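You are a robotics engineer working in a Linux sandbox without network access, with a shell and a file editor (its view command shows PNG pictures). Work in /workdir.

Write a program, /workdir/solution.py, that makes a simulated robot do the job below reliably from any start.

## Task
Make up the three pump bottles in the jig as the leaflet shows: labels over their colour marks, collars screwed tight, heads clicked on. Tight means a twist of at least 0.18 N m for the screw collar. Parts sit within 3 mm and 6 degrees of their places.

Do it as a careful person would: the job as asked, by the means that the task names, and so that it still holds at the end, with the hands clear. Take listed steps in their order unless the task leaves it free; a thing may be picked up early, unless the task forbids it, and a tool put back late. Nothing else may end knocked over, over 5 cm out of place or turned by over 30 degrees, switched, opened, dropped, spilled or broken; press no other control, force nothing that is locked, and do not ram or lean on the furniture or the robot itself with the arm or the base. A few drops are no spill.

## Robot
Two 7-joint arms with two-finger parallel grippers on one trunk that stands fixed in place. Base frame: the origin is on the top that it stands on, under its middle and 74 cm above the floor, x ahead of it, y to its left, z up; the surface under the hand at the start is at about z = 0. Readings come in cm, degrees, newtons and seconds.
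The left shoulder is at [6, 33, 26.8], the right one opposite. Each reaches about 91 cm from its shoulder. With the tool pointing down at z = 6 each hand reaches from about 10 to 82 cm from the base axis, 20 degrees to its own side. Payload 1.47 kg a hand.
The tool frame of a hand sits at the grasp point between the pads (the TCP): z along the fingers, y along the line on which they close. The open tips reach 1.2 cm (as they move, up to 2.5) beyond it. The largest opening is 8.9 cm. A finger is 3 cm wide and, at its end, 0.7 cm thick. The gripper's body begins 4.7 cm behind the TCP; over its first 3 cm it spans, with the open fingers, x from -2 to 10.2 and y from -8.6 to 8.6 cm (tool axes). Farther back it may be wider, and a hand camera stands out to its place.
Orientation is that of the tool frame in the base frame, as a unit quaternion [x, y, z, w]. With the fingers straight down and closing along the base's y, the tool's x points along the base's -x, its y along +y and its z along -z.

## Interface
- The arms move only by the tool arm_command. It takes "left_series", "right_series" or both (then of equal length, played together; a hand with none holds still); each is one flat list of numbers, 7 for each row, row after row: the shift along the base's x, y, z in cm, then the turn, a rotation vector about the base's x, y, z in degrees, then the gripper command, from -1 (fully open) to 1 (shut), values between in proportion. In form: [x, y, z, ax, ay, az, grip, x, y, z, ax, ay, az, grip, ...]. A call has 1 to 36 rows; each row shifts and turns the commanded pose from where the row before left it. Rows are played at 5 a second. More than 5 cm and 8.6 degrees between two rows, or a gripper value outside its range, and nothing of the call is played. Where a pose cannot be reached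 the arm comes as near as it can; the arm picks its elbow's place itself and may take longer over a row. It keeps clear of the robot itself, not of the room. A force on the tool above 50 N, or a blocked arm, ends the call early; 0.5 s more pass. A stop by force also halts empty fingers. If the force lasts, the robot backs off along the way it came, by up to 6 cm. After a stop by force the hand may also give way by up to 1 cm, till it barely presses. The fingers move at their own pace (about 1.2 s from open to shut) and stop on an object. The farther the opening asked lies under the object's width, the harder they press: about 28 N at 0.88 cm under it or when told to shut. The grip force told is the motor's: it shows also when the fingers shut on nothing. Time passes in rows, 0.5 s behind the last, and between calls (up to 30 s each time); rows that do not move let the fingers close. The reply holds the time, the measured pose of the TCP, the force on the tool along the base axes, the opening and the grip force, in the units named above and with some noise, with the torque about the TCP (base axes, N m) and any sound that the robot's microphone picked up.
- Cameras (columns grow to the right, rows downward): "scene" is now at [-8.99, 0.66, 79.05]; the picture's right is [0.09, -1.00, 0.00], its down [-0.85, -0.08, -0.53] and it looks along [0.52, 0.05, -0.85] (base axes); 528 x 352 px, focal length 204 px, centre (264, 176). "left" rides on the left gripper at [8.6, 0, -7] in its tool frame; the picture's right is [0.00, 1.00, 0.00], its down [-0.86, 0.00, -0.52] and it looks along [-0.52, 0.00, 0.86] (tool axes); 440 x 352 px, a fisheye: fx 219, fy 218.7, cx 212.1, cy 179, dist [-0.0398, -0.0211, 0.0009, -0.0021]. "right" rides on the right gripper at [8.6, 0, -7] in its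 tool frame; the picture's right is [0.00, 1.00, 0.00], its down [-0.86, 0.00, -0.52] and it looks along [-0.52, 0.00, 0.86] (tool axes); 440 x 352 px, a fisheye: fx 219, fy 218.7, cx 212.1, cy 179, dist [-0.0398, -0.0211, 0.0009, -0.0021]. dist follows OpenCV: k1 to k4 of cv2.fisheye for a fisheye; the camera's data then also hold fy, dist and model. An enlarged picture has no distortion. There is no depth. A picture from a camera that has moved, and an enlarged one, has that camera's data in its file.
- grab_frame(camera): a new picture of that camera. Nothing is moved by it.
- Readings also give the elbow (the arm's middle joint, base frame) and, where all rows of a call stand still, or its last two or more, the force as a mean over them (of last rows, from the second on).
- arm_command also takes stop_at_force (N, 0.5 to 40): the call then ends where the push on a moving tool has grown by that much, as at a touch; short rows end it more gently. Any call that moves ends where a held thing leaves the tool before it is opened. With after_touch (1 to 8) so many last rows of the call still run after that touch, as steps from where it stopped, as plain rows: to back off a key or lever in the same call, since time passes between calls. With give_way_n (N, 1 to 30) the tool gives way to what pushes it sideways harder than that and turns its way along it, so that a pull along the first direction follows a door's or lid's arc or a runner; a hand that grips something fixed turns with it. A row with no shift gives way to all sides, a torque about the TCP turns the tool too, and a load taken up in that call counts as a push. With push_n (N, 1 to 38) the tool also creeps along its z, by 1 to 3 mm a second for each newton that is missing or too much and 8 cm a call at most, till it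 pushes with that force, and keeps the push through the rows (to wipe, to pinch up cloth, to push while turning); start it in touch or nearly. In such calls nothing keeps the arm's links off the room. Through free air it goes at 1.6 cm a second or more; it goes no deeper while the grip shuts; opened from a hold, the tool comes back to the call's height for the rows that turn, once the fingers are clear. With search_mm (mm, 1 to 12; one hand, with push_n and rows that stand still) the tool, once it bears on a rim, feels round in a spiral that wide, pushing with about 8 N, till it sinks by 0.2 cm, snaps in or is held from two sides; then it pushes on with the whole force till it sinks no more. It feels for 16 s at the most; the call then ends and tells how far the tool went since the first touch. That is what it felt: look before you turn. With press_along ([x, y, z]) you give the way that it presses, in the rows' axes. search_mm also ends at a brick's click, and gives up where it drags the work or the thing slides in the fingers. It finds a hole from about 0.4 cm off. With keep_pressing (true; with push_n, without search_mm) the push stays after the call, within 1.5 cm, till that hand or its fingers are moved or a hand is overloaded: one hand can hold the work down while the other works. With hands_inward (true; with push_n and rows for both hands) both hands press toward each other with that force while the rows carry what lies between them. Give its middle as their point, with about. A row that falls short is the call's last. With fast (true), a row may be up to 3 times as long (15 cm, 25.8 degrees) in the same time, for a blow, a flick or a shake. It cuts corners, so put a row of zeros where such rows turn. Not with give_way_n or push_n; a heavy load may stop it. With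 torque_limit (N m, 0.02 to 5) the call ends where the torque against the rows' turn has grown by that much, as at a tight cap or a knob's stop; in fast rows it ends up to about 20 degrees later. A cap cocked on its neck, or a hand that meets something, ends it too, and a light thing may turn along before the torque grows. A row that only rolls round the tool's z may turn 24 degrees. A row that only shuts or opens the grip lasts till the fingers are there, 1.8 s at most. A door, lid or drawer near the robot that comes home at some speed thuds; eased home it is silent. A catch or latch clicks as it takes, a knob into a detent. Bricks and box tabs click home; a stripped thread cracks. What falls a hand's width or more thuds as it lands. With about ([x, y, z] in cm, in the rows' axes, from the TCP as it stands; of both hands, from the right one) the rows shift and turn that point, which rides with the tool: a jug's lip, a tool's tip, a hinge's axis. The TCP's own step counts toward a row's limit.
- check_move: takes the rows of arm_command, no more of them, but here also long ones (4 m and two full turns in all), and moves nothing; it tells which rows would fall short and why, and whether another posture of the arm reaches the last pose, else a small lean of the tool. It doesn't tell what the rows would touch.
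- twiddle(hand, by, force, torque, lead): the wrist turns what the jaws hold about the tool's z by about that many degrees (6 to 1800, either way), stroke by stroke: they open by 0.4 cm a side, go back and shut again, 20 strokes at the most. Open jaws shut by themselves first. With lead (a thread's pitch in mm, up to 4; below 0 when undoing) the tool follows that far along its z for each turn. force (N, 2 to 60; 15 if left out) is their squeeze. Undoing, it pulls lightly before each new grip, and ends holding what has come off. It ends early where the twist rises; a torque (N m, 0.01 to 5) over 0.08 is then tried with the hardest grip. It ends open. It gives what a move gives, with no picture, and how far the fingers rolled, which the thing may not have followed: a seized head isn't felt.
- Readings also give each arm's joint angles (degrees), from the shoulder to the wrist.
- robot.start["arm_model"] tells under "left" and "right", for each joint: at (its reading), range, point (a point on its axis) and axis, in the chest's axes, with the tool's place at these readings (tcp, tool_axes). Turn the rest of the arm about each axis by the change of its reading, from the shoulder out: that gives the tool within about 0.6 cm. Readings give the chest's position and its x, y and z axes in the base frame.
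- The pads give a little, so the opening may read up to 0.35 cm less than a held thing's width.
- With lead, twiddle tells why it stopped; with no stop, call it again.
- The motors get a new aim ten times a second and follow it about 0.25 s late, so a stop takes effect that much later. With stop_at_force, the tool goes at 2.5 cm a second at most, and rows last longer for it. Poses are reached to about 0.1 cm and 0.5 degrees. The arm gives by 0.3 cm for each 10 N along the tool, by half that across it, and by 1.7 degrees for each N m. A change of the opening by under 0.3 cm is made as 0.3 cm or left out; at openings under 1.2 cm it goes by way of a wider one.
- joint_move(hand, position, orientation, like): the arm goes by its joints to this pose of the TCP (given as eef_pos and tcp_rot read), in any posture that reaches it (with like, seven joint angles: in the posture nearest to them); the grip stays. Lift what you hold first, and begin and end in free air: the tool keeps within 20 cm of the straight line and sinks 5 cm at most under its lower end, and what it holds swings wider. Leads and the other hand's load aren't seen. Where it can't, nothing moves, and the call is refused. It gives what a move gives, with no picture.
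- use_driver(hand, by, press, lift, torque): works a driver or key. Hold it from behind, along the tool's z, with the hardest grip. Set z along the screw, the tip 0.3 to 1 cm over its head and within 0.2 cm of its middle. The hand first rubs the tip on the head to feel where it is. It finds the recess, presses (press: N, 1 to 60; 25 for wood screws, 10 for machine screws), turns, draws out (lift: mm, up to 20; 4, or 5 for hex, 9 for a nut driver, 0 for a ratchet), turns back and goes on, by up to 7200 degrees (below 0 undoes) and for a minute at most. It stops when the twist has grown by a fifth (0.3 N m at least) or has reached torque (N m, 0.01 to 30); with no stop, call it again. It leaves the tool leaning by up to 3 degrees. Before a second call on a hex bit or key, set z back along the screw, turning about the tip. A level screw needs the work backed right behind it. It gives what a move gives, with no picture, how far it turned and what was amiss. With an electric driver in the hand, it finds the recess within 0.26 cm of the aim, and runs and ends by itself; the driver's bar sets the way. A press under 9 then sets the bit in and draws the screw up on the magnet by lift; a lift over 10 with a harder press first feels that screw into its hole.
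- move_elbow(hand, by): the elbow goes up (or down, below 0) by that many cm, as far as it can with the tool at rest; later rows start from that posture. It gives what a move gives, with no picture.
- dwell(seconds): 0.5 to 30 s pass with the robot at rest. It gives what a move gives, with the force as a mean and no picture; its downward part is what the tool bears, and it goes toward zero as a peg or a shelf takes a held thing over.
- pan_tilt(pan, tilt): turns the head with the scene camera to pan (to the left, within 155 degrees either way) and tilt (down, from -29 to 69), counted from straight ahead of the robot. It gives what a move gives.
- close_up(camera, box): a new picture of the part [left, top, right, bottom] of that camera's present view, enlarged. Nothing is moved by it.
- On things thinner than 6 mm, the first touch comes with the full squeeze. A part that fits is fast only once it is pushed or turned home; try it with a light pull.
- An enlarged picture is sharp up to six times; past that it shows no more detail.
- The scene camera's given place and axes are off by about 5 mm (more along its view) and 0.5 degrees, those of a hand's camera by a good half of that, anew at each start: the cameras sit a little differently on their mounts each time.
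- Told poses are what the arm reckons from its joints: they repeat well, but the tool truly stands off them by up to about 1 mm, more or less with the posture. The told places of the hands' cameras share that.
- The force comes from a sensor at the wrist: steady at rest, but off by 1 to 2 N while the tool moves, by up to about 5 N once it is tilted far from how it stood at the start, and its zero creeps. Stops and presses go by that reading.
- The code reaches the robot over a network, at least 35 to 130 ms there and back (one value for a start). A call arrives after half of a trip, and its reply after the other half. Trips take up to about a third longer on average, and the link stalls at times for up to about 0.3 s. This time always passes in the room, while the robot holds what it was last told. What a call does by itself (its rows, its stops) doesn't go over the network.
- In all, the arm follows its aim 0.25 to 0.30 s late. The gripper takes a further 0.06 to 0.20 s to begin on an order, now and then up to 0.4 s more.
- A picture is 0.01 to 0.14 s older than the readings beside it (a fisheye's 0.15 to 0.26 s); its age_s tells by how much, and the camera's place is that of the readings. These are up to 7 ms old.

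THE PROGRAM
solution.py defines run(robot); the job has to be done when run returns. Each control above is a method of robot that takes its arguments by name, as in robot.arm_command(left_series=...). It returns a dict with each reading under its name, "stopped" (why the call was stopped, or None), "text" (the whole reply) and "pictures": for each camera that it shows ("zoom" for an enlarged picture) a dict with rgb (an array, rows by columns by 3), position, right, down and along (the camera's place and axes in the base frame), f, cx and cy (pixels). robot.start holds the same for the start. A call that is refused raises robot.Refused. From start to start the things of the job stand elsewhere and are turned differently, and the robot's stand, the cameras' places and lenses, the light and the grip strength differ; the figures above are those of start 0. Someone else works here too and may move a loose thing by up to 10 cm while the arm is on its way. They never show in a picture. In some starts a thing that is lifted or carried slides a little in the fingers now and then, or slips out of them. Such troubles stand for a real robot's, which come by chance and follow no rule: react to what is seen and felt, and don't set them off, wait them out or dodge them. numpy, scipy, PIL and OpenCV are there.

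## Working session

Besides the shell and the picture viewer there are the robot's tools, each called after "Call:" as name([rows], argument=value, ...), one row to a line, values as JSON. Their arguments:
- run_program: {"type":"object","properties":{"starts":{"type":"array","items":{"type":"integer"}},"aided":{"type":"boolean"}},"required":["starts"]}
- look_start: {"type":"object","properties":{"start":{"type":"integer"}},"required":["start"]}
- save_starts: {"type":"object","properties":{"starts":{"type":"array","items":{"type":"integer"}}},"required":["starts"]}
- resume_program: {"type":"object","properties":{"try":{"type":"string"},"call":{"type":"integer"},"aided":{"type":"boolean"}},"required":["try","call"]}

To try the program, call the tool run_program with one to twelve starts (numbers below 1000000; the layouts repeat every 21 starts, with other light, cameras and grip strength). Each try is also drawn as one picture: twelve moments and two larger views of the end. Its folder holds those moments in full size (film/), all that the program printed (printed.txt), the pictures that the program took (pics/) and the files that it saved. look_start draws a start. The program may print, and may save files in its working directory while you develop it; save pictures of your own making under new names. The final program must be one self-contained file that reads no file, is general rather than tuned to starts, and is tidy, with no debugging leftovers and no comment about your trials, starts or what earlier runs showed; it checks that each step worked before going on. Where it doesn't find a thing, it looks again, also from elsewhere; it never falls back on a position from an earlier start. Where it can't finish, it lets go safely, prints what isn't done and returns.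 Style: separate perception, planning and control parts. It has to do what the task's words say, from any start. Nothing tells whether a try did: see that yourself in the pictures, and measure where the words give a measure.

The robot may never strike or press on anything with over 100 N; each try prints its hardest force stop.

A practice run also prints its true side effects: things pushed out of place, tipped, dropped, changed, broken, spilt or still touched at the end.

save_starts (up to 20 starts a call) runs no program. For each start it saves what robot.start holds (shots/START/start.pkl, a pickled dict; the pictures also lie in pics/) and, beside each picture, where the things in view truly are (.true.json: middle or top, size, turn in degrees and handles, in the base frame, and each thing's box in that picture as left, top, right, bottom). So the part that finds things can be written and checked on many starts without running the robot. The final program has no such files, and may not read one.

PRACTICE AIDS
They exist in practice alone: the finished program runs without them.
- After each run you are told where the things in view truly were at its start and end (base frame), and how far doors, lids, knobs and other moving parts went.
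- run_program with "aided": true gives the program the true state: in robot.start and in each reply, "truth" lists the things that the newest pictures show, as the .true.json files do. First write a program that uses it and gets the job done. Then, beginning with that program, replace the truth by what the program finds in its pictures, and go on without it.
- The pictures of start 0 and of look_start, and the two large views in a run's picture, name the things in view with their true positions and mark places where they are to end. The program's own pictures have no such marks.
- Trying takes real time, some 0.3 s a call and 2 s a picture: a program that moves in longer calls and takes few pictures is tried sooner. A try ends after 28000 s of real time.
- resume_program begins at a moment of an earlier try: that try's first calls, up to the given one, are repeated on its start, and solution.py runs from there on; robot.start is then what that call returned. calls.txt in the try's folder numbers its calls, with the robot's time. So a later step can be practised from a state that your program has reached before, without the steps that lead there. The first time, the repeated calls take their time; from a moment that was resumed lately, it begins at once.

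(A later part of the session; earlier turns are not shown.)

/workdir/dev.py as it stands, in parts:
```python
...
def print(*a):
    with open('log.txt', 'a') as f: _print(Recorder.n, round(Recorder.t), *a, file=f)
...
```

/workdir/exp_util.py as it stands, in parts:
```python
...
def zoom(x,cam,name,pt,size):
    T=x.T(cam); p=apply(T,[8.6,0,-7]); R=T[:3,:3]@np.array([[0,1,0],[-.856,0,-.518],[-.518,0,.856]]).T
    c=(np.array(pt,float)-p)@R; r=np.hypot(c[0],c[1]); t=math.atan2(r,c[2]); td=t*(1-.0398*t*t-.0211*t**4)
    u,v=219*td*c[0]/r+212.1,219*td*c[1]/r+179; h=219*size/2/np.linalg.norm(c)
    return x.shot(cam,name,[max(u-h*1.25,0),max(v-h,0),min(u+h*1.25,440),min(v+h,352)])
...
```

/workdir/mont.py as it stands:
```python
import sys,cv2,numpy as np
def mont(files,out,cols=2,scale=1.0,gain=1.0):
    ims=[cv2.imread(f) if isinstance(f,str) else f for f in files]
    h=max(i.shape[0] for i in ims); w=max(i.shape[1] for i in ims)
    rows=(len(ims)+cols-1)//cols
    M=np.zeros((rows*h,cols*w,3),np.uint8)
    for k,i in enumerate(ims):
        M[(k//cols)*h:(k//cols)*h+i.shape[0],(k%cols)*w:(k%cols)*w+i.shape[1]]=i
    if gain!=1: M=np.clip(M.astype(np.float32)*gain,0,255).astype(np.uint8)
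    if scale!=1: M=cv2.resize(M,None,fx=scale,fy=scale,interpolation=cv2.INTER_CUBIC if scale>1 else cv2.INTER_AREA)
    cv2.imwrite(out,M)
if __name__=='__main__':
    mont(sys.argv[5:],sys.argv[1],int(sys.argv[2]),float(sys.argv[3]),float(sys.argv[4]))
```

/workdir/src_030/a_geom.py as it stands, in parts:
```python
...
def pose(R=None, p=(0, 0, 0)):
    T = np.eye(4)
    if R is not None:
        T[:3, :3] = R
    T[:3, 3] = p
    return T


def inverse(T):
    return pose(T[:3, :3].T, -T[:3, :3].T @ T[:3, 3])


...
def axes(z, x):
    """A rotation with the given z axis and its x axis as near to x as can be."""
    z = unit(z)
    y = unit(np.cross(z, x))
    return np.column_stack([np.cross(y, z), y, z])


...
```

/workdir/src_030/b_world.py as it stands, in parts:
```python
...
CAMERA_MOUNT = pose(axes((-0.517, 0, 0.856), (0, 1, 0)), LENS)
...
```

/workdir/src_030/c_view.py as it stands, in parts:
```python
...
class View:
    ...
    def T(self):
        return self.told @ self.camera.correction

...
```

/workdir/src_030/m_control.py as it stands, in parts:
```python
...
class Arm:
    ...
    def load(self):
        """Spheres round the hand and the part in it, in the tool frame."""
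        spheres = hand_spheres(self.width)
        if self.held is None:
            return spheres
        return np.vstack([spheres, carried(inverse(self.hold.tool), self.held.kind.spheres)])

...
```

Call:
run_program(starts=[116,117,118,119,120,121,122,123,124])

```text
start 116: the program ran to its end; ended at 1461 s after 918 calls; force stops 0; side effects: none; picture: runs/031_start116/film.png
truly, at the start (base frame, cm): pink refill bottle middle [40.6, 49.0, 2.2], turned -4.0 degrees; pump insert middle [46.0, 37.5, 7.7], turned -90.0 degrees; green refill bottle middle [26.8, 49.1, 2.2], turned -14.0 degrees; pump insert middle [46.0, 31.5, 7.7], turned -90.0 degrees; blue refill bottle middle [29.1, 7.2, 6.3], turned -121.0 degrees; pump insert middle [46.0, 25.5, 7.7], turned -90.0 degrees; screw collar middle [39.3, -33.5, 1.4], turned 133.0 degrees; pump head middle [49.3, 0.0, 2.2], turned -63.0 degrees; screw collar middle [38.6, -25.4, 1.8], turned -124.0 degrees; pump head middle [25.5, -2.1, 2.2], turned -84.0 degrees; screw collar middle [50.5, -6.8, 1.8], turned -94.0 degrees; pump head middle [30.6, -13.6, 2.2], turned 60.0 degrees; bottle jig middle [39.0, 4.5, 3.1], turned -90.0 degrees; pump kit board middle [37.0, 4.5, 5.2], turned -90.0 degrees; pump bottle leaflet middle [64.0, 4.5, 13.3], turned -90.0 degrees
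truly, at the end (base frame, cm): pink refill bottle middle [39.0, 13.0, 7.7], turned -90.0 degrees; pump insert middle [39.1, 13.0, 10.5], turned -126.0 degrees; green refill bottle middle [39.0, 4.5, 7.7], turned -90.0 degrees; pump insert middle [39.0, 4.5, 10.5], turned -124.0 degrees; blue refill bottle middle [39.0, -4.0, 7.7], turned -90.0 degrees; pump insert middle [39.0, -4.0, 10.5], turned -124.0 degrees; screw collar middle [39.0, 13.0, 12.7], turned -143.0 degrees; pump head middle [38.0, -4.0, 16.7], turned -92.0 degrees; screw collar middle [39.0, -4.0, 12.7], turned 57.0 degrees; pump head middle [38.0, 4.5, 16.8], turned -91.0 degrees; screw collar middle [39.0, 4.5, 12.7], turned 73.0 degrees; pump head middle [38.0, 13.0, 16.8], turned -90.0 degrees; bottle jig middle [39.0, 4.5, 3.1], turned -90.0 degrees; pump kit board middle [37.0, 4.5, 5.2], turned -90.0 degrees; pump bottle leaflet middle [64.0, 4.5, 13.3], turned -90.0 degrees
All three bottles are made up.

start 117: the program ran to its end; ended at 1685 s after 1059 calls; force stops 0; side effects: none; picture: runs/031_start117/film.png
truly, at the start (base frame, cm): pink refill bottle middle [31.5, 31.0, 6.3], turned -117.0 degrees; pump insert middle [46.0, 27.5, 7.7], turned -90.0 degrees; green refill bottle middle [39.8, 40.4, 2.2], turned 5.0 degrees; pump insert middle [46.0, 21.5, 7.7], turned -90.0 degrees; blue refill bottle middle [40.3, -29.1, 6.3], turned 108.0 degrees; pump insert middle [46.0, 15.5, 7.7], turned -90.0 degrees; screw collar middle [22.3, -13.3, 1.8], turned 28.0 degrees; pump head middle [20.9, -25.7, 1.3], turned 171.0 degrees; screw collar middle [25.3, -5.1, 1.8], turned -107.0 degrees; pump head middle [49.1, -41.2, 2.2], turned 94.0 degrees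; screw collar middle [52.8, -30.8, 1.5], turned 45.0 degrees; pump head middle [32.8, -35.4, 2.2], turned -142.0 degrees; bottle jig middle [39.0, -5.5, 3.1], turned -90.0 degrees; pump kit board middle [37.0, -5.5, 5.2], turned -90.0 degrees; pump bottle leaflet middle [63.8, -3.3, 13.3], turned -89.0 degrees
truly, at the end (base frame, cm): pink refill bottle middle [39.0, 3.0, 7.7], turned -90.0 degrees; pump insert middle [38.9, 3.0, 10.5], turned -128.0 degrees; green refill bottle middle [39.0, -5.5, 7.7], turned -90.0 degrees; pump insert middle [38.9, -5.6, 10.5], turned -120.0 degrees; blue refill bottle middle [39.0, -14.0, 7.7], turned -90.0 degrees; pump insert middle [39.1, -14.0, 10.5], turned -116.0 degrees; screw collar middle [39.0, -5.5, 12.7], turned -143.0 degrees; pump head middle [38.0, -14.1, 16.7], turned -88.0 degrees; screw collar middle [39.0, 3.0, 12.7], turned 79.0 degrees; pump head middle [37.9, 3.0, 16.7], turned -91.0 degrees; screw collar middle [39.0, -14.0, 12.7], turned -115.0 degrees; pump head middle [37.9, -5.6, 16.9], turned -89.0 degrees
Setback: the collar is not where it was.
All three bottles are made up.

start 118: the program ran to its end; ended at 1672 s after 1031 calls; force stops 0; side effects: none; picture: runs/031_start118/film.png
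truly, at the start (base frame, cm): pink refill bottle middle [59.2, 23.4, 2.2], turned -120.0 degrees; pump insert middle [46.0, 27.5, 7.7], turned -90.0 degrees; green refill bottle middle [23.6, 23.6, 6.3], turned -37.0 degrees; pump insert middle [46.0, 21.5, 7.7], turned -90.0 degrees; blue refill bottle middle [49.9, -10.6, 6.3], turned -32.0 degrees; pump insert middle [46.0, 15.5, 7.7], turned -90.0 degrees; screw collar middle [49.1, 1.9, 1.8], turned -30.0 degrees; pump head middle [32.9, -47.2, 1.3], turned 160.0 degrees; screw collar middle [49.1, -17.7, 1.8], turned -14.0 degrees; pump head middle [45.0, -35.0, 2.2], turned -148.0 degrees; screw collar middle [25.8, -5.5, 1.8], turned -2.0 degrees; pump head middle [26.2, -34.9, 2.2], turned -103.0 degrees; bottle jig middle [39.0, -5.5, 3.1], turned -90.0 degrees; pump kit board middle [37.0, -5.5, 5.2], turned -90.0 degrees; pump bottle leaflet middle [64.0, -5.5, 13.3], turned -90.0 degrees
truly, at the end (base frame, cm): pink refill bottle middle [39.0, 3.0, 7.7], turned -90.0 degrees; pump insert middle [39.1, 2.9, 10.5], turned -120.0 degrees; green refill bottle middle [39.0, -5.5, 7.7], turned -90.0 degrees; pump insert middle [39.0, -5.5, 10.5], turned -128.0 degrees; blue refill bottle middle [39.0, -14.0, 7.7], turned -91.0 degrees; pump insert middle [39.0, -14.1, 10.5], turned -121.0 degrees; screw collar middle [39.0, -14.0, 12.7], turned 130.0 degrees; pump head middle [38.0, -14.1, 16.7], turned -91.0 degrees; screw collar middle [39.0, -5.5, 12.7], turned 172.0 degrees; pump head middle [38.0, 2.9, 16.7], turned -88.0 degrees; screw collar middle [39.0, 3.0, 12.7], turned -178.0 degrees; pump head middle [37.9, -5.5, 16.7], turned -90.0 degrees
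Setback: the left hand was stopped in row 10 (left hand): the held thing left the tool; the commanded pose is now the measured one.
All three bottles are made up.

start 119: the program ran to its end; ended at 1874 s after 1146 calls; force stops 0; side effects: none; picture: runs/031_start119/film.png
truly, at the start (base frame, cm): pink refill bottle middle [15.1, 2.0, 2.2], turned 73.0 degrees; pump insert middle [46.0, 27.5, 7.7], turned -90.0 degrees; green refill bottle middle [38.4, 38.1, 2.2], turned -30.0 degrees; pump insert middle [46.0, 21.5, 7.7], turned -90.0 degrees; blue refill bottle middle [25.3, -49.7, 2.2], turned 5.0 degrees; pump insert middle [46.0, 15.5, 7.7], turned -90.0 degrees; screw collar middle [49.1, -9.5, 1.8], turned -133.0 degrees; pump head middle [41.4, -38.8, 2.2], turned 167.0 degrees; screw collar middle [29.3, -9.4, 1.8], turned 144.0 degrees; pump head middle [39.4, -25.0, 2.2], turned 0.0 degrees; screw collar middle [30.2, -17.3, 1.8], turned -54.0 degrees; pump head middle [36.6, -31.5, 2.2], turned 126.0 degrees; bottle jig middle [39.0, -5.5, 3.1], turned -90.0 degrees; pump kit board middle [37.0, -5.5, 5.2], turned -90.0 degrees; pump bottle leaflet middle [64.0, -5.3, 13.3], turned -90.0 degrees
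truly, at the end (base frame, cm): pink refill bottle middle [39.0, 3.0, 7.7], turned -90.0 degrees; pump insert middle [39.0, 3.0, 10.5], turned -115.0 degrees; green refill bottle middle [39.0, -5.5, 7.7], turned -91.0 degrees; pump insert middle [39.0, -5.5, 10.5], turned -128.0 degrees; blue refill bottle middle [39.0, -14.0, 7.7], turned -90.0 degrees; pump insert middle [39.0, -14.0, 10.5], turned -124.0 degrees; screw collar middle [39.0, -5.5, 12.7], turned 42.0 degrees; pump head middle [37.9, -5.5, 16.7], turned -92.0 degrees; screw collar middle [39.0, 3.0, 12.7], turned -38.0 degrees; pump head middle [37.9, -14.0, 16.8], turned -89.0 degrees; screw collar middle [39.0, -14.0, 12.7], turned 114.0 degrees; pump head middle [37.9, 3.0, 16.7], turned -92.0 degrees
Setback: the left arm was stopped on its way: stopped (left hand): the held thing left the tool; the commanded pose is now the measured one.
Setback: the left arm was stopped on its way: stopped (left hand): the held thing left the tool; the commanded pose is now the measured one.
Setback: the left hand was stopped in row 6 (left hand): the held thing left the tool; the commanded pose is now the measured one.
All three bottles are made up.

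start 120: the program ran to its end; ended at 1373 s after 827 calls; force stops 0; side effects: none; picture: runs/031_start120/film.png
truly, at the start (base frame, cm): pink refill bottle middle [20.6, 14.0, 6.3], turned 115.0 degrees; pump insert middle [41.0, 32.5, 7.7], turned -90.0 degrees; green refill bottle middle [18.6, 26.2, 6.3], turned -70.0 degrees; pump insert middle [41.0, 26.5, 7.7], turned -90.0 degrees; blue refill bottle middle [42.1, -37.2, 6.3], turned 100.0 degrees; pump insert middle [41.0, 20.5, 7.7], turned -90.0 degrees; screw collar middle [42.0, -5.4, 1.8], turned 168.0 degrees; pump head middle [23.0, 0.5, 2.2], turned -93.0 degrees; screw collar middle [43.6, -19.5, 1.8], turned 25.0 degrees; pump head middle [18.6, -5.6, 2.2], turned -179.0 degrees; screw collar middle [17.3, -13.1, 1.8], turned -161.0 degrees; pump head middle [23.2, -39.4, 1.3], turned -107.0 degrees; bottle jig middle [34.0, -0.5, 3.1], turned -90.0 degrees; pump bottle leaflet middle [58.9, -0.2, 13.3], turned -90.0 degrees; pump kit board middle [32.0, -0.5, 5.2], turned -90.0 degrees
truly, at the end (base frame, cm): pink refill bottle middle [34.0, 8.0, 7.7], turned -91.0 degrees; pump insert middle [34.0, 8.0, 10.5], turned -129.0 degrees; green refill bottle middle [34.0, -0.5, 7.7], turned -89.0 degrees; pump insert middle [34.0, -0.4, 10.5], turned -128.0 degrees; blue refill bottle middle [34.0, -9.0, 7.7], turned -90.0 degrees; pump insert middle [34.0, -9.1, 10.5], turned -144.0 degrees; screw collar middle [34.0, -9.0, 12.7], turned -29.0 degrees; pump head middle [33.0, -0.4, 16.7], turned -91.0 degrees; screw collar middle [34.0, 8.0, 12.7], turned -113.0 degrees; pump head middle [32.9, 8.0, 16.7], turned -91.0 degrees; screw collar middle [34.0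, -0.5, 12.7], turned 41.0 degrees; pump head middle [32.9, -9.0, 16.7], turned -91.0 degrees; bottle jig middle [34.0, -0.5, 3.1], turned -90.0 degrees
All three bottles are made up.

start 121: the program ran to its end; ended at 1474 s after 917 calls; force stops 0; side effects: none; picture: runs/031_start121/film.png
truly, at the start (base frame, cm): pink refill bottle middle [37.6, 13.6, 6.3], turned 17.0 degrees; pump insert middle [46.0, 27.5, 7.7], turned -90.0 degrees; green refill bottle middle [28.3, 38.3, 2.2], turned 11.0 degrees; pump insert middle [46.0, 21.5, 7.7], turned -90.0 degrees; blue refill bottle middle [29.9, -9.2, 6.3], turned 39.0 degrees; pump insert middle [46.0, 15.5, 7.7], turned -90.0 degrees; screw collar middle [49.7, -9.6, 1.8], turned -108.0 degrees; pump head middle [39.9, -35.4, 2.2], turned -109.0 degrees; screw collar middle [50.2, -15.5, 1.8], turned -30.0 degrees; pump head middle [21.6, -44.6, 1.3], turned 102.0 degrees; screw collar middle [36.1, -40.9, 1.8], turned 25.0 degrees; pump head middle [47.5, -34.0, 2.2], turned 151.0 degrees; bottle jig middle [39.0, -5.5, 3.1], turned -90.0 degrees; pump kit board middle [37.0, -5.5, 5.2], turned -90.0 degrees; pump bottle leaflet middle [64.8, 1.2, 13.3], turned -90.0 degrees
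truly, at the end (base frame, cm): pink refill bottle middle [39.0, 3.0, 7.7], turned -91.0 degrees; pump insert middle [39.0, 3.0, 10.5], turned -129.0 degrees; green refill bottle middle [39.0, -5.5, 7.7], turned -90.0 degrees; pump insert middle [39.0, -5.5, 10.5], turned -118.0 degrees; blue refill bottle middle [39.0, -14.0, 7.7], turned -90.0 degrees; pump insert middle [39.1, -14.0, 10.5], turned -114.0 degrees; screw collar middle [39.0, -5.5, 12.7], turned 67.0 degrees; pump head middle [38.0, -13.9, 16.7], turned -92.0 degrees; screw collar middle [39.0, 3.0, 12.7], turned 163.0 degrees; pump head middle [38.0, 3.0, 16.8], turned -92.0 degrees; screw collar middle [39.0, -14.0, 12.7], turned -123.0 degrees; pump head middle [37.9, -5.5, 16.8], turned -90.0 degrees
Setback: the green bottle is not where it was.
All three bottles are made up.

start 122: the program ran to its end; ended at 2153 s after 1388 calls; force stops 0; side effects: none; picture: runs/031_start122/film.png
truly, at the start (base frame, cm): pink refill bottle middle [25.2, 6.2, 6.3], turned 177.0 degrees; pump insert middle [46.0, 27.5, 7.7], turned -90.0 degrees; green refill bottle middle [23.7, 23.3, 6.3], turned 89.0 degrees; pump insert middle [46.0, 21.5, 7.7], turned -90.0 degrees; blue refill bottle middle [29.4, -12.9, 6.3], turned 50.0 degrees; pump insert middle [46.0, 15.5, 7.7], turned -90.0 degrees; screw collar middle [48.5, -34.6, 1.8], turned -27.0 degrees; pump head middle [49.6, -7.9, 2.2], turned -106.0 degrees; screw collar middle [24.1, -39.4, 1.8], turned 178.0 degrees; pump head middle [46.8, -14.5, 2.2], turned -179.0 degrees; screw collar middle [42.6, -34.4, 1.8], turned -155.0 degrees; pump head middle [44.6, -25.3, 2.2], turned 19.0 degrees; pump bottle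 leaflet middle [64.1, -6.4, 13.3], turned -88.0 degrees; bottle jig middle [39.0, -5.5, 3.1], turned -90.0 degrees; pump kit board middle [37.0, -5.5, 5.2], turned -90.0 degrees
truly, at the end (base frame, cm): pink refill bottle middle [39.0, 3.0, 7.7], turned -91.0 degrees; pump insert middle [39.1, 3.0, 10.5], turned -130.0 degrees; green refill bottle middle [39.0, -5.5, 7.7], turned -90.0 degrees; pump insert middle [39.0, -5.4, 10.5], turned -114.0 degrees; blue refill bottle middle [39.0, -14.0, 7.7], turned -90.0 degrees; pump insert middle [38.9, -14.0, 10.5], turned -122.0 degrees; screw collar middle [39.0, -5.5, 12.7], turned -177.0 degrees; pump head middle [38.0, 3.0, 16.7], turned -92.0 degrees; screw collar middle [39.0, -14.0, 12.7], turned -12.0 degrees; pump head middle [37.9, -5.4, 16.7], turned -90.0 degrees; screw collar middle [39.0, 3.0, 12.7], turned 21.0 degrees; pump head middle [37.9, -14.0, 16.7], turned -90.0 degrees
Setback: the right hand was stopped in row 7 (right hand): the held thing left the tool; the commanded pose is now the measured one.
Setback: the right hand was stopped in row 9 (right hand): the held thing left the tool; the commanded pose is now the measured one.
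Setback: one head is not to be found.
Setback: the head is not where it was.
All three bottles are made up.

start 123: the program ran to its end; ended at 6032 s after 3685 calls; force stops 0; side effects: none; picture: runs/031_start123/film.png
truly, at the start (base frame, cm): pink refill bottle middle [24.2, 3.2, 6.3], turned -56.0 degrees; pump insert middle [46.0, 37.5, 7.7], turned -90.0 degrees; green refill bottle middle [37.7, 38.8, 6.3], turned 74.0 degrees; pump insert middle [46.0, 31.5, 7.7], turned -90.0 degrees; blue refill bottle middle [43.8, -24.0, 6.3], turned 104.0 degrees; pump insert middle [46.0, 25.5, 7.7], turned -90.0 degrees; screw collar middle [50.8, 15.3, 1.8], turned 100.0 degrees; pump head middle [29.7, -20.8, 2.2], turned -4.0 degrees; screw collar middle [35.0, -30.9, 1.8], turned 113.0 degrees; pump head middle [46.5, -33.6, 1.0], turned 23.0 degrees; screw collar middle [29.5, -11.1, 1.8], turned 106.0 degrees; pump head middle [50.0, -10.7, 2.2], turned 32.0 degrees; bottle jig middle [39.0, 4.5, 3.1], turned -90.0 degrees; pump kit board middle [37.0, 4.5, 5.2], turned -90.0 degrees; pump bottle leaflet middle [64.4, 1.1, 13.3], turned -89.0 degrees
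truly, at the end (base frame, cm): pink refill bottle middle [39.0, 13.0, 7.7], turned -90.0 degrees; pump insert middle [38.9, 13.0, 10.5], turned -129.0 degrees; green refill bottle middle [39.0, 4.5, 7.7], turned -89.0 degrees; pump insert middle [39.0, 4.5, 10.5], turned -128.0 degrees; blue refill bottle middle [39.0, -4.0, 7.7], turned -91.0 degrees; pump insert middle [39.0, -4.1, 10.5], turned -130.0 degrees; screw collar middle [39.0, 13.0, 12.7], turned -106.0 degrees; pump head middle [29.7, -20.8, 2.2], turned -4.0 degrees; screw collar middle [39.0, -4.0, 12.7], turned -60.0 degrees; pump head middle [32.3, 29.9, 1.9], turned -144.0 degrees; screw collar middle [39.0, 4.5, 12.7], turned -67.0 degrees; pump head middle [50.0, -10.7, 2.2], turned 32.0 degrees; bottle jig middle [39.0, 4.5, 3.1], turned -90.0 degrees; pump kit board middle [37.0, 4.5, 5.2], turned -90.0 degrees; pump bottle leaflet middle [64.4, 1.1, 13.3], turned -89.0 degrees
Giving up: the work does not come to an end.
Not done: the mounting of the left head, the middle head, the right head.

start 124: the program ran to its end; ended at 1805 s after 1130 calls; force stops 0; side effects: none; picture: runs/031_start124/film.png
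truly, at the start (base frame, cm): pink refill bottle middle [25.3, 15.0, 6.3], turned -64.0 degrees; pump insert middle [46.0, 27.5, 7.7], turned -90.0 degrees; green refill bottle middle [60.1, 23.2, 2.2], turned 122.0 degrees; pump insert middle [46.0, 21.5, 7.7], turned -90.0 degrees; blue refill bottle middle [45.2, -38.0, 6.3], turned -87.0 degrees; pump insert middle [46.0, 15.5, 7.7], turned -90.0 degrees; screw collar middle [25.4, 6.1, 1.8], turned 40.0 degrees; pump head middle [31.5, -39.7, 2.2], turned -67.0 degrees; screw collar middle [42.5, -32.5, 1.8], turned -88.0 degrees; pump head middle [47.5, -25.4, 2.2], turned -177.0 degrees; screw collar middle [48.1, -12.2, 1.8], turned 56.0 degrees; pump head middle [15.7, -5.1, 1.3], turned 131.0 degrees; bottle jig middle [39.0, -5.5, 3.1], turned -90.0 degrees; pump kit board middle [37.0, -5.5, 5.2], turned -90.0 degrees; pump bottle leaflet middle [63.8, -6.3, 13.3], turned -90.0 degrees
truly, at the end (base frame, cm): pink refill bottle middle [39.0, 3.0, 7.7], turned -90.0 degrees; pump insert middle [39.0, 3.0, 10.5], turned -123.0 degrees; green refill bottle middle [39.0, -5.5, 7.7], turned -90.0 degrees; pump insert middle [39.0, -5.6, 10.5], turned -131.0 degrees; blue refill bottle middle [39.0, -14.0, 7.7], turned -90.0 degrees; pump insert middle [39.0, -14.0, 10.5], turned -121.0 degrees; screw collar middle [39.0, 3.0, 12.7], turned -175.0 degrees; pump head middle [37.9, -14.0, 16.7], turned -91.0 degrees; screw collar middle [39.0, -14.0, 12.7], turned 96.0 degrees; pump head middle [37.9, -5.5, 16.7], turned -92.0 degrees; screw collar middle [39.0, -5.5, 12.7], turned -117.0 degrees; pump head middle [38.0, 3.0, 16.8], turned -91.0 degrees
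Setback: the left arm was stopped on its way: stopped (left hand): the held thing left the tool; the commanded pose is now the measured one.
Setback: the green bottle has left the fingers.
All three bottles are made up.
```

```bash
cd /workdir && md5sum solution.py && ls runs/031_start123/pics | wc -l && ls runs/031_start123/pics | sort -n | awk 'NR%60==1' | head -40; grep -n twiddle runs/031_start123/calls.txt; cat $(ls runs/031_start123/pics/*zoom.json | head -1)
```

```text
099d8c02fd4f2f609519a3b14d37ee6f  solution.py
1106
000_left.json
108_zoom.json
297_zoom.json
455_zoom.json
748_zoom.json
968_zoom.json
1160_zoom.json
1351_zoom.json
1546_zoom.json
1754_zoom.json
1979_zoom.json
2212_zoom.json
2418_zoom.json
2620_zoom.json
2833_zoom.json
3056_zoom.json
3264_zoom.json
3455_zoom.json
3669_zoom.json
461:461 682.9 s twiddle
462:462 709.3 s twiddle
553:553 876.2 s twiddle
554:554 902.3 s twiddle
618:618 1043.8 s twiddle
619:619 1070.3 s twiddle
{"position": [49.33, -3.71, 35.02], "right": [-0.6411, -0.7674, -0.0012], "down": [-0.6085, 0.5073, 0.6103], "along": [-0.4677, 0.392, -0.7922], "f": 311.4, "cx": 221.4, "cy": 360.4, "age_s": 0.185}
```

View /workdir/runs/031_start123/film.png

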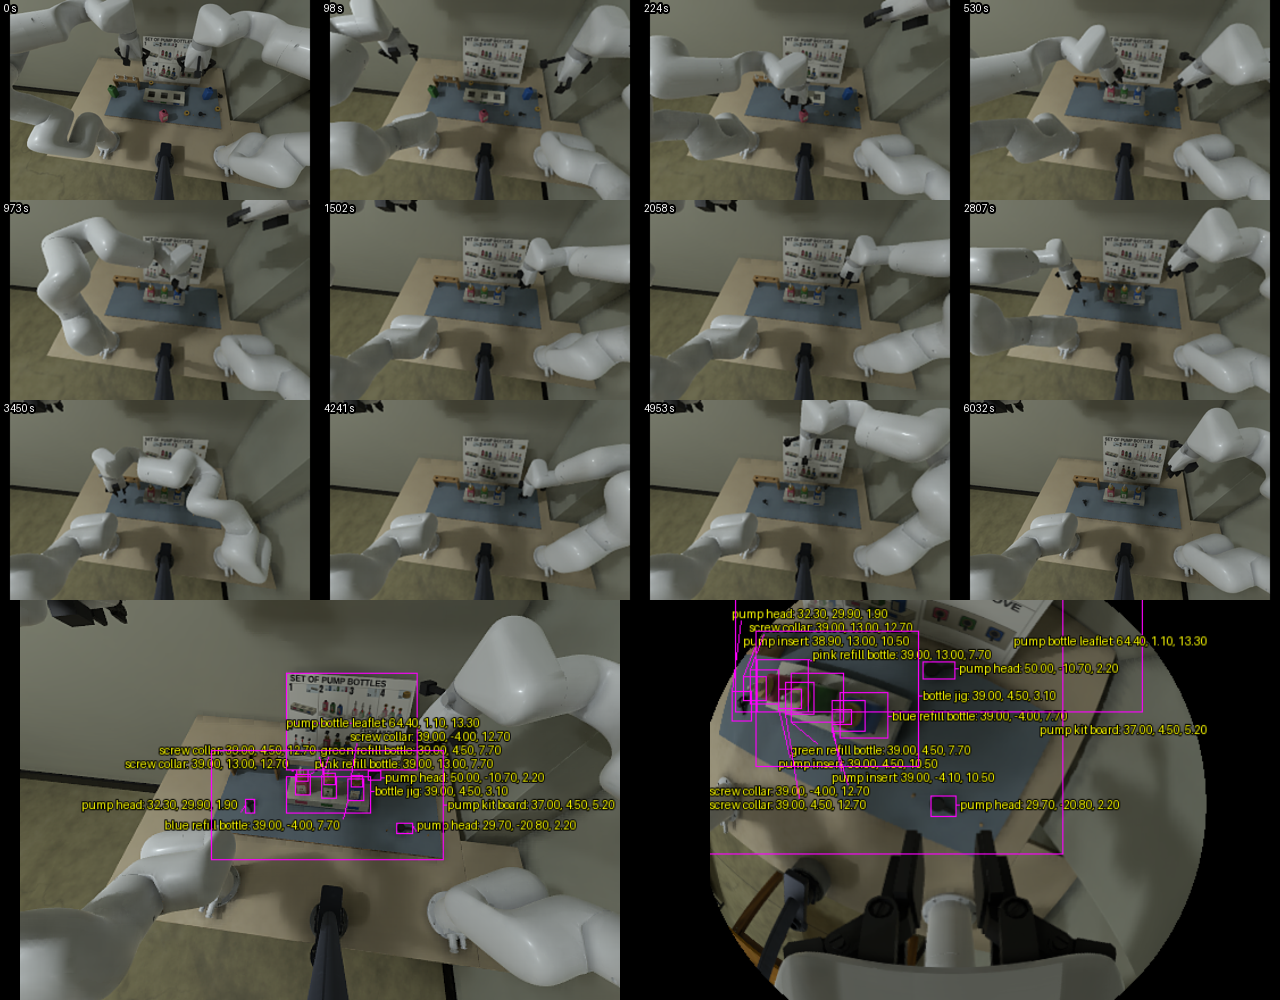

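```bash
cd /workdir && cat > t84.py <<'EOF'
import glob,cv2,numpy as np,json,sys
lo,n=int(sys.argv[1]),int(sys.argv[2])
fs=sorted(glob.glob('runs/031_start123/pics/*zoom.png'),key=lambda f:int(f.split('/')[-1].split('_')[0]))
fs=[f for f in fs if int(f.split('/')[-1].split('_')[0])>=lo][:n]
ims=[]
for f in fs:
    im=np.clip(cv2.resize(cv2.imread(f),(220,220))*1.7,0,255).astype(np.uint8); j=json.load(open(f[:-3]+'json'))
    cv2.putText(im,f.split('/')[-1].split('_')[0]+' '+str([round(x) for x in j['position']]),(3,14),0,.45,(0,255,255),1); ims.append(im)
while len(ims)%7: ims.append(ims[0]*0)
cv2.imwrite('v/a.png',np.vstack([np.hstack(ims[i:i+7]) for i in range(0,len(ims),7)]))
EOF
python3 t84.py 670 35; sed -n 620,760p runs/031_start123/calls.txt | awk '{printf "%s:%s ",$1,substr($4,1,5)}'; cat dev.py
```

```text
620:arm_c 621:joint 622:joint 623:dwell 624:close 625:close 626:close 627:joint 628:joint 629:joint 630:joint 631:joint 632:dwell 633:close 634:close 635:close 636:joint 637:joint 638:joint 639:joint 640:dwell 641:close 642:joint 643:joint 644:dwell 645:close 646:joint 647:arm_c 648:arm_c 649:dwell 650:close 651:arm_c 652:dwell 653:arm_c 654:dwell 655:arm_c 656:dwell 657:arm_c 658:dwell 659:arm_c 660:arm_c 661:dwell 662:close 663:joint 664:joint 665:joint 666:joint 667:joint 668:dwell 669:close 670:arm_c 671:arm_c 672:arm_c 673:dwell 674:arm_c 675:arm_c 676:arm_c 677:joint 678:joint 679:joint 680:joint 681:dwell 682:close 683:joint 684:joint 685:dwell 686:close 687:joint 688:joint 689:arm_c 690:arm_c 691:dwell 692:close 693:arm_c 694:dwell 695:arm_c 696:dwell 697:arm_c 698:dwell 699:arm_c 700:dwell 701:arm_c 702:arm_c 703:dwell 704:close 705:joint 706:joint 707:joint 708:dwell 709:close 710:arm_c 711:arm_c 712:arm_c 713:dwell 714:arm_c 715:arm_c 716:arm_c 717:joint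 718:joint 719:joint 720:joint 721:joint 722:dwell 723:close 724:joint 725:joint 726:dwell 727:close 728:joint 729:arm_c 730:arm_c 731:dwell 732:close 733:arm_c 734:dwell 735:arm_c 736:dwell 737:arm_c 738:arm_c 739:dwell 740:close 741:joint 742:dwell 743:close 744:arm_c 745:arm_c 746:arm_c 747:dwell 748:arm_c 749:arm_c 750:arm_c 751:joint 752:dwell 753:close 754:joint 755:joint 756:dwell 757:close 758:joint 759:arm_c 760:arm_c 

import pickle as _pickle, time as _time, traceback as _tb
np.set_printoptions(precision=2, suppress=True, linewidth=170)
def _pack(r):
    r = dict(r)
    if r.get('pictures'):
        r['pictures'] = {k: dict(p, rgb=cv2.imencode('.png', np.ascontiguousarray(p['rgb']))[1].tobytes()) for k, p in r['pictures'].items()}
    return r
class Recorder:
    n = 0; t = 0
    def __init__(s, robot):
        s.robot = robot; s.start = robot.start; s.Refused = robot.Refused
        s.write(('start', {}, _pack(robot.start)))
    def write(s, e):
        with open('log.pkl', 'ab') as f: _pickle.dump(e, f)
    def note(s, *a): s.write(('note', a, None))
    def __getattr__(s, name):
        def f(**kw):
            Recorder.n += 1
            try: r = getattr(s.robot, name)(**kw)
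            except s.Refused as e:
                s.write((name, kw, str(e))); print('   REFUSED', name, e); raise
            Recorder.t = r.get('time', Recorder.t)
            if r.get('heard') or r.get('stopped') and 'as was asked' not in r['stopped']: print('   ##', name, r.get('stopped'), r.get('heard'))
            if name == 'twiddle': print('   twiddle', [k for k in r['text'].split('\n') if k.startswith(('fingers', 'strokes'))], r[kw['hand'] + '_eef_pos'])
            s.write((name, kw, _pack(r))); return r
        return f
_print = print
def print(*a):
    with open('log.txt', 'a') as f: _print(Recorder.n, round(Recorder.t), *a, file=f)
def _freeze(x):
    if isinstance(x, View): return ('@view', x.call, x.camera.correction.copy(), x.camera.white)
    if isinstance(x, Part): return ('@part', x.kind.name, x.colour, x.T.copy(), x.pocket, x.fast, id(x), x.propped, x.lodged)
    if isinstance(x, Thing): return ('@thing', x.name, x.T.copy())
    if isinstance(x, World): return ('@world', x.bench, x.leaflet, x.marks, _freeze(x.parts))
    if isinstance(x, (list, tuple)): return [_freeze(v) for v in x]
    if isinstance(x, dict): return {k: _freeze(v) for k, v in x.items()}
    return x.copy() if isinstance(x, np.ndarray) else x
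_depth = [0]
def _spy(name):
    f = globals()[name]
    def g(*a, **k):
        if not _depth[0]:
            with open('cases.pkl', 'ab') as o: _pickle.dump((name, Recorder.n, _freeze(a), _freeze(k)), o)
        _depth[0] += 1
        try: return f(*a, **k)
        finally: _depth[0] -= 1
    globals()[name] = g
for _n in ('fit_in_hand', 'refit', 'measure', 'candidates', 'turn_to_label', 'hunt'): _spy(_n)
_init = View.__init__
def _init2(s, *a): _init(s, *a); s.call = Recorder.n
View.__init__ = _init2
_run = run
def run(robot):
    t0 = _time.time()
    try: _run(Recorder(robot))
    except Exception: print(_tb.format_exc()); _print('CRASH')
    print('end real %.0f cpu %.0f' % (_time.time() - t0, _time.process_time()))
```

View /workdir/v/a.png

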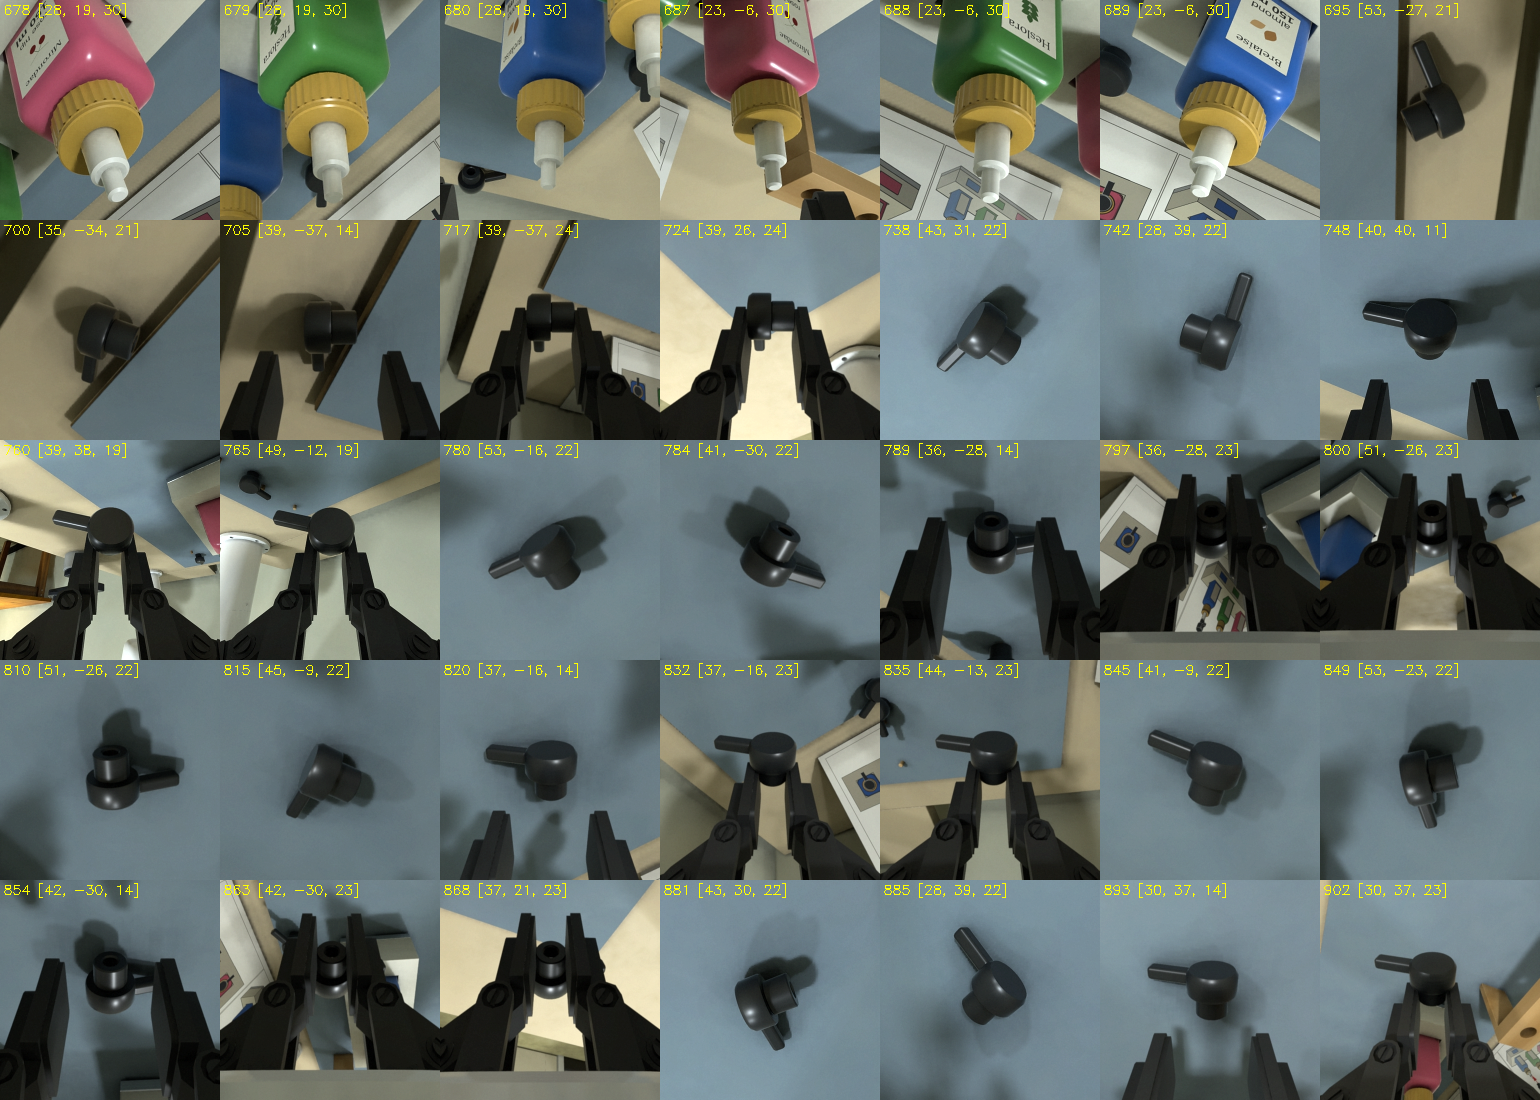

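```bash
cd /workdir && grep -E "plan|DROP|Setback|set down" runs/029_start81/log.txt | cut -c1-150 | tail -32; echo; grep -hE "plan head .* (8|9|10)[0-9] (left|right)" runs/02[4-9]_*/log.txt | cut -c1-140 | head -60
```

```text
107 149 plan green bottle [37.71 38.8   0.91] 0 left cost 1.5 w 4.4 pitch 0 mount
162 221 plan pink bottle [24.22  3.2   0.92] 0 right cost 1.0 w 4.4 pitch 0 mount
217 297 plan blue bottle [ 43.74 -24.04   0.87] 0 left cost 1.4 w 4.4 pitch 0 mount
283 385 plan insert [45.99 37.5  10.36] 0 left cost 1.4 w 1.4 pitch 0 mount
318 433 plan insert [45.98 31.53 10.36] 0 left cost 1.4 w 1.4 pitch 0 mount
357 482 plan insert [46.01 25.53 10.34] 0 left cost 1.4 w 1.4 pitch 0 mount
413 550 plan collar [50.82 15.34  0.9 ] 0 left cost 1.5 w 3.1 pitch 0 mount
432 575 DROP collar [50.75 15.37 13.71]
432 575 Setback: test drop 1.
477 633 plan collar [50.71 15.32  0.91] 0 left cost 1.5 w 3.1 pitch 0 mount
530 778 plan collar [ 29.45 -11.15   0.88] 0 left cost 1.8 w 3.1 pitch 0 mount
599 946 plan collar [ 34.97 -30.93   0.9 ] 0 left cost 2.1 w 3.1 pitch 0 mount
612 970 Setback: the collar is not where it was.
746 1141 plan collar [ 34.98 -22.71   0.86] 0 left cost 1.8 w 3.1 pitch 0 mount
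768 1175 DROP collar [43.44 15.02 19.78]
768 1175 Setback: test drop 2.
826 1244 plan collar [49.83 15.13  2.45] 90 left cost 4.1 w 3.1 pitch 90 mount
904 1420 plan head [ 45.09 -32.7    1.32] 90 right cost 11.1 w 2.5 pitch 90 stage
930 1468 set down -0.00953403578468226
943 1488 plan head [32.81 29.36  2.18] 90 left cost 8.0 w 1.7 pitch 65 mount
1042 1618 plan head [49.37 -9.82  0.91] 0 right cost 0.6 w 2.6 pitch 0 mount
1057 1638 DROP head [49.43 -9.94 13.34]
1057 1638 Setback: test drop 3.
1104 1697 plan head [ 50.13 -11.07   0.93] 0 right cost 0.6 w 2.6 pitch 0 mount
1115 1714 Setback: the right hand was stopped in row 8 (right hand): the held thing left the tool; the commanded pose is now the measured one.
1158 1763 plan head [ 49.23 -11.29   2.21] 90 right cost 7.3 w 1.7 pitch 65 mount
1216 1846 plan head [ 29.76 -19.72   0.86] 0 left cost 0.8 w 2.6 pitch 0 mount

919 1491 plan head [ 40.16 -18.95   2.22] 90 right cost 8.3 w 1.7 pitch 77 mount
638 1076 plan head [23.21  1.18  2.21] 90 right cost 7.4 w 1.7 pitch 65 mount
590 986 plan head [ 45.2  -32.9    1.23] 90 right cost 11.6 w 2.5 pitch 90 stage
627 1042 plan head [32.22 29.64  2.17] 90 left cost 7.7 w 1.7 pitch 65 mount
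1055 1744 plan head [52.17 -0.74  1.67] 94 right cost 11.0 w 2.5 pitch 90 stage
1099 1808 plan head [52.21 -0.67  1.74] 100 left cost 13.2 w 2.5 pitch 90 stage
1143 1875 plan head [52.19 -0.69  1.55] 95 left cost 14.0 w 2.5 pitch 90 stage
1195 1952 plan head [32.11  4.76  2.15] 90 right cost 6.1 w 1.7 pitch 65 mount
1300 2098 plan head [ 46.39 -36.69   2.2 ] 90 right cost 7.7 w 1.7 pitch 65 mount
1167 1841 plan head [11.59 -3.1   1.32] 90 left cost 7.4 w 1.7 pitch 65 mount
768 1278 plan head [ 29.46 -41.61   2.15] 90 right cost 8.8 w 1.7 pitch 77 mount
1280 1961 plan head [27.1  13.39  2.16] 90 left cost 6.3 w 1.7 pitch 65 mount
784 1299 plan head [34.71 19.11  2.23] 90 right cost 4.6 w 2.5 pitch 90 stage
822 1364 plan head [31.4  17.32  2.21] 90 right cost 4.7 w 2.5 pitch 90 stage
923 1516 plan head [30.04 17.76  2.22] 90 right cost 5.9 w 1.7 pitch 90 stage
960 1578 plan head [29.71 18.25  2.23] 90 right cost 5.9 w 1.7 pitch 90 stage
997 1641 plan head [30.04 17.68  2.19] 90 right cost 5.9 w 1.7 pitch 90 stage
1072 1743 plan head [29.32 15.4   2.23] 90 right cost 5.8 w 1.7 pitch 90 stage
1109 1806 plan head [30.15 17.51  2.19] 90 right cost 5.8 w 1.7 pitch 90 stage
1146 1868 plan head [30.15 17.49  2.17] 90 right cost 5.8 w 1.7 pitch 90 stage
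1441 2288 plan head [ 48.79 -17.85   2.17] 90 right cost 5.7 w 1.7 pitch 65 stage
1532 2420 plan head [31.68 17.42  2.17] 90 right cost 4.7 w 2.5 pitch 90 stage
1569 2482 plan head [32.09 17.82  2.19] 90 right cost 4.7 w 2.5 pitch 90 stage
1630 2565 plan head [31.9  12.73  2.19] 90 right cost 5.9 w 1.7 pitch 90 stage
904 1420 plan head [ 45.09 -32.7    1.32] 90 right cost 11.1 w 2.5 pitch 90 stage
943 1488 plan head [32.81 29.36  2.18] 90 left cost 8.0 w 1.7 pitch 65 mount
1158 1763 plan head [ 49.23 -11.29   2.21] 90 right cost 7.3 w 1.7 pitch 65 mount
1116 1743 plan head [ 19.58 -42.61   1.25] 90 right cost 10.1 w 2.5 pitch 90 stage
1148 1796 plan head [ 36.84 -25.54   2.16] 90 right cost 7.4 w 1.7 pitch 65 mount
```

```bash
cd /workdir && cat > t85.py <<'EOF'
from lib import *
fs=sorted(glob.glob('runs/031_start123/pics/*zoom.json'),key=lambda f:int(f.split('/')[-1].split('_')[0]))
for f in fs:
    n=int(f.split('/')[-1].split('_')[0])
    if 690<n<1130:
        j=json.load(open(f)); R=axes(j['along'],j['right']); T=pose(R,j['position'])@inverse(CAMERA_MOUNT)
        print(n,np.array(j['position']),'tool',T[:3,3],'z',T[:3,2])
EOF
python3 t85.py
```

```text
695 [ 53.41 -27.36  21.44] tool [ 45.12 -29.94  14.54] z [ 0.04 -0.29 -0.96]
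700 [ 35.4  -33.97  21.3 ] tool [ 43.43 -30.59  14.44] z [ 0.16 -0.25 -0.96]
705 [ 38.87 -36.84  13.53] tool [ 46.58 -33.62   6.24] z [-0.03 -0.01 -1.  ]
717 [ 38.82 -36.9   24.07] tool [ 46.47 -33.54  16.78] z [-0.03 -0.01 -1.  ]
724 [39.08 26.02 24.  ] tool [32.42 31.09 16.72] z [ 0.03 -0.02 -1.  ]
738 [43.39 30.56 22.37] tool [34.27 30.56 16.06] z [-0.08  0.   -1.  ]
742 [27.99 39.41 22.35] tool [34.94 34.14 15.51] z [-0.13 -0.26 -0.96]
748 [39.75 39.66 10.76] tool [33.41 31.    7.98] z [-0.24 -0.34 -0.91]
760 [38.89 38.29 19.3 ] tool [32.54 29.6  16.62] z [-0.24 -0.35 -0.91]
765 [ 48.79 -11.58  19.24] tool [ 42.45 -20.26  16.52] z [-0.24 -0.35 -0.91]
780 [ 52.59 -15.97  22.29] tool [ 44.03 -19.11  15.99] z [-0.07 -0.03 -1.  ]
784 [ 41.18 -29.61  22.25] tool [ 42.76 -20.61  15.96] z [ 0.02  0.08 -1.  ]
789 [ 36.35 -27.99  14.06] tool [ 41.6  -21.18   7.05] z [ 0.01 -0.01 -1.  ]
797 [ 36.33 -27.96  23.43] tool [ 41.61 -21.2   16.41] z [ 0.01 -0.01 -1.  ]
800 [ 51.31 -25.94  23.43] tool [ 44.48 -20.72  16.43] z [ 0.01  0.01 -1.  ]
810 [ 50.81 -26.08  22.22] tool [ 43.84 -20.19  15.92] z [-0.06  0.05 -1.  ]
815 [44.76 -9.37 22.17] tool [ 43.2  -18.36  15.87] z [-0.01 -0.08 -1.  ]
820 [ 37.43 -15.79  14.11] tool [ 44.44 -20.79   7.13] z [ 0.01  0.01 -1.  ]
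832 [ 37.43 -15.81  23.35] tool [ 44.49 -20.74  16.37] z [ 0.01  0.01 -1.  ]
835 [ 43.62 -12.84  23.33] tool [ 42.8  -21.39  16.32] z [ 0.02 -0.   -1.  ]
845 [41.15 -9.42 22.2 ] tool [ 42.75 -18.41  15.91] z [ 0.02 -0.08 -1.  ]
849 [ 52.66 -23.01  22.15] tool [ 44.08 -19.89  15.86] z [-0.08  0.03 -1.  ]
854 [ 41.64 -29.95  14.12] tool [ 42.72 -21.41   7.13] z [ 0.02 -0.   -1.  ]
863 [ 41.6  -29.98  23.4 ] tool [ 42.74 -21.45  16.41] z [ 0.02 -0.   -1.  ]
868 [37.27 20.71 23.3 ] tool [33.89 28.62 16.3 ] z [ 0.02  0.01 -1.  ]
881 [43.35 30.5  22.36] tool [34.23 30.53 16.05] z [-0.08  0.   -1.  ]
885 [28.04 39.37 22.31] tool [34.98 34.12 15.44] z [-0.13 -0.26 -0.96]
893 [30.21 36.65 14.34] tool [33.81 28.83  7.35] z [ 0.02  0.01 -1.  ]
902 [30.31 36.76 23.34] tool [33.84 28.91 16.35] z [ 0.02  0.01 -1.  ]
906 [39.81 29.98 23.36] tool [31.24 30.76 16.36] z [-0.   -0.02 -1.  ]
919 [43.37 30.61 22.42] tool [34.24 30.57 16.13] z [-0.08 -0.   -1.  ]
923 [28.01 39.41 22.27] tool [34.97 34.15 15.43] z [-0.13 -0.26 -0.96]
931 [39.7  29.94 14.3 ] tool [31.13 30.78  7.32] z [-0.   -0.02 -1.  ]
943 [39.77 29.86 23.39] tool [31.2  30.7  16.41] z [-0.   -0.02 -1.  ]
948 [ 45.74 -25.59  23.4 ] tool [ 42.32 -17.71  16.39] z [-0.02 -0.01 -1.  ]
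958 [ 44.75 -29.61  22.25] tool [ 43.17 -20.6   15.98] z [-0.01  0.08 -1.  ]
962 [ 50.87 -12.88  22.17] tool [ 43.86 -18.74  15.89] z [-0.06 -0.05 -1.  ]
968 [ 45.67 -25.43  14.2 ] tool [ 42.27 -17.53   7.2 ] z [-0.02 -0.01 -1.  ]
980 [ 45.75 -25.44  23.47] tool [ 42.29 -17.57  16.47] z [-0.01 -0.01 -1.  ]
983 [ 45.71 -25.66  23.36] tool [ 42.32 -17.76  16.36] z [-0.01 -0.01 -1.  ]
993 [ 44.79 -29.61  22.2 ] tool [ 43.18 -20.61  15.92] z [-0.02  0.08 -1.  ]
997 [ 50.81 -12.89  22.24] tool [ 43.84 -18.78  15.94] z [-0.06 -0.05 -1.  ]
1004 [ 45.81 -25.47  14.16] tool [ 42.39 -17.57   7.17] z [-0.02 -0.01 -1.  ]
1012 [ 45.73 -25.5   23.41] tool [ 42.33 -17.6   16.41] z [-0.01 -0.01 -1.  ]
1015 [ 42.26 -26.17  23.4 ] tool [ 43.24 -17.62  16.4 ] z [-0.02  0.   -1.  ]
1025 [ 41.22 -29.6   22.21] tool [ 42.82 -20.62  15.91] z [ 0.02  0.08 -1.  ]
1029 [ 52.6 -16.   22.2] tool [ 44.02 -19.11  15.91] z [-0.07 -0.03 -1.  ]
1034 [44.59 -9.11 14.16] tool [ 43.38 -17.6    7.14] z [-0.02  0.   -1.  ]
1042 [44.7  -9.18 23.36] tool [ 43.33 -17.66  16.34] z [-0.02  0.   -1.  ]
1045 [ 52.79 -15.61  23.35] tool [ 44.81 -18.81  16.35] z [-0.01  0.02 -1.  ]
1056 [ 52.57 -15.93  22.22] tool [ 44.02 -19.09  15.91] z [-0.07 -0.03 -1.  ]
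1060 [ 41.19 -29.59  22.26] tool [ 42.78 -20.61  15.96] z [ 0.02  0.08 -1.  ]
1066 [ 52.72 -15.58  14.16] tool [ 44.78 -18.8    7.12] z [-0.    0.02 -1.  ]
1074 [ 52.67 -15.62  23.39] tool [ 44.71 -18.85  16.38] z [-0.01  0.02 -1.  ]
1077 [ 49.52 -11.2   23.4 ] tool [ 44.21 -17.95  16.38] z [-0.01  0.01 -1.  ]
1087 [ 48.13 -10.63  22.22] tool [ 43.55 -18.53  15.93] z [-0.04 -0.07 -1.  ]
1091 [ 48.12 -28.41  22.27] tool [ 43.56 -20.51  15.96] z [-0.04  0.07 -1.  ]
1097 [ 49.59 -11.33  14.18] tool [ 44.26 -18.05   7.16] z [-0.01  0.01 -1.  ]
1105 [ 49.68 -11.39  23.33] tool [ 44.22 -18.07  16.36] z [-0.01  0.01 -1.  ]
1108 [ 34.68 -12.92  23.32] tool [ 41.42 -18.27  16.32] z [-0.01 -0.01 -1.  ]
1119 [ 35.14 -12.88  22.22] tool [ 42.15 -18.75  15.95] z [ 0.06 -0.05 -1.  ]
1123 [ 52.57 -16.05  22.23] tool [ 43.99 -19.13  15.92] z [-0.07 -0.02 -1.  ]
1128 [ 48.45 -23.46  14.03] tool [ 41.63 -18.24   7.02] z [-0.01 -0.01 -1.  ]
```

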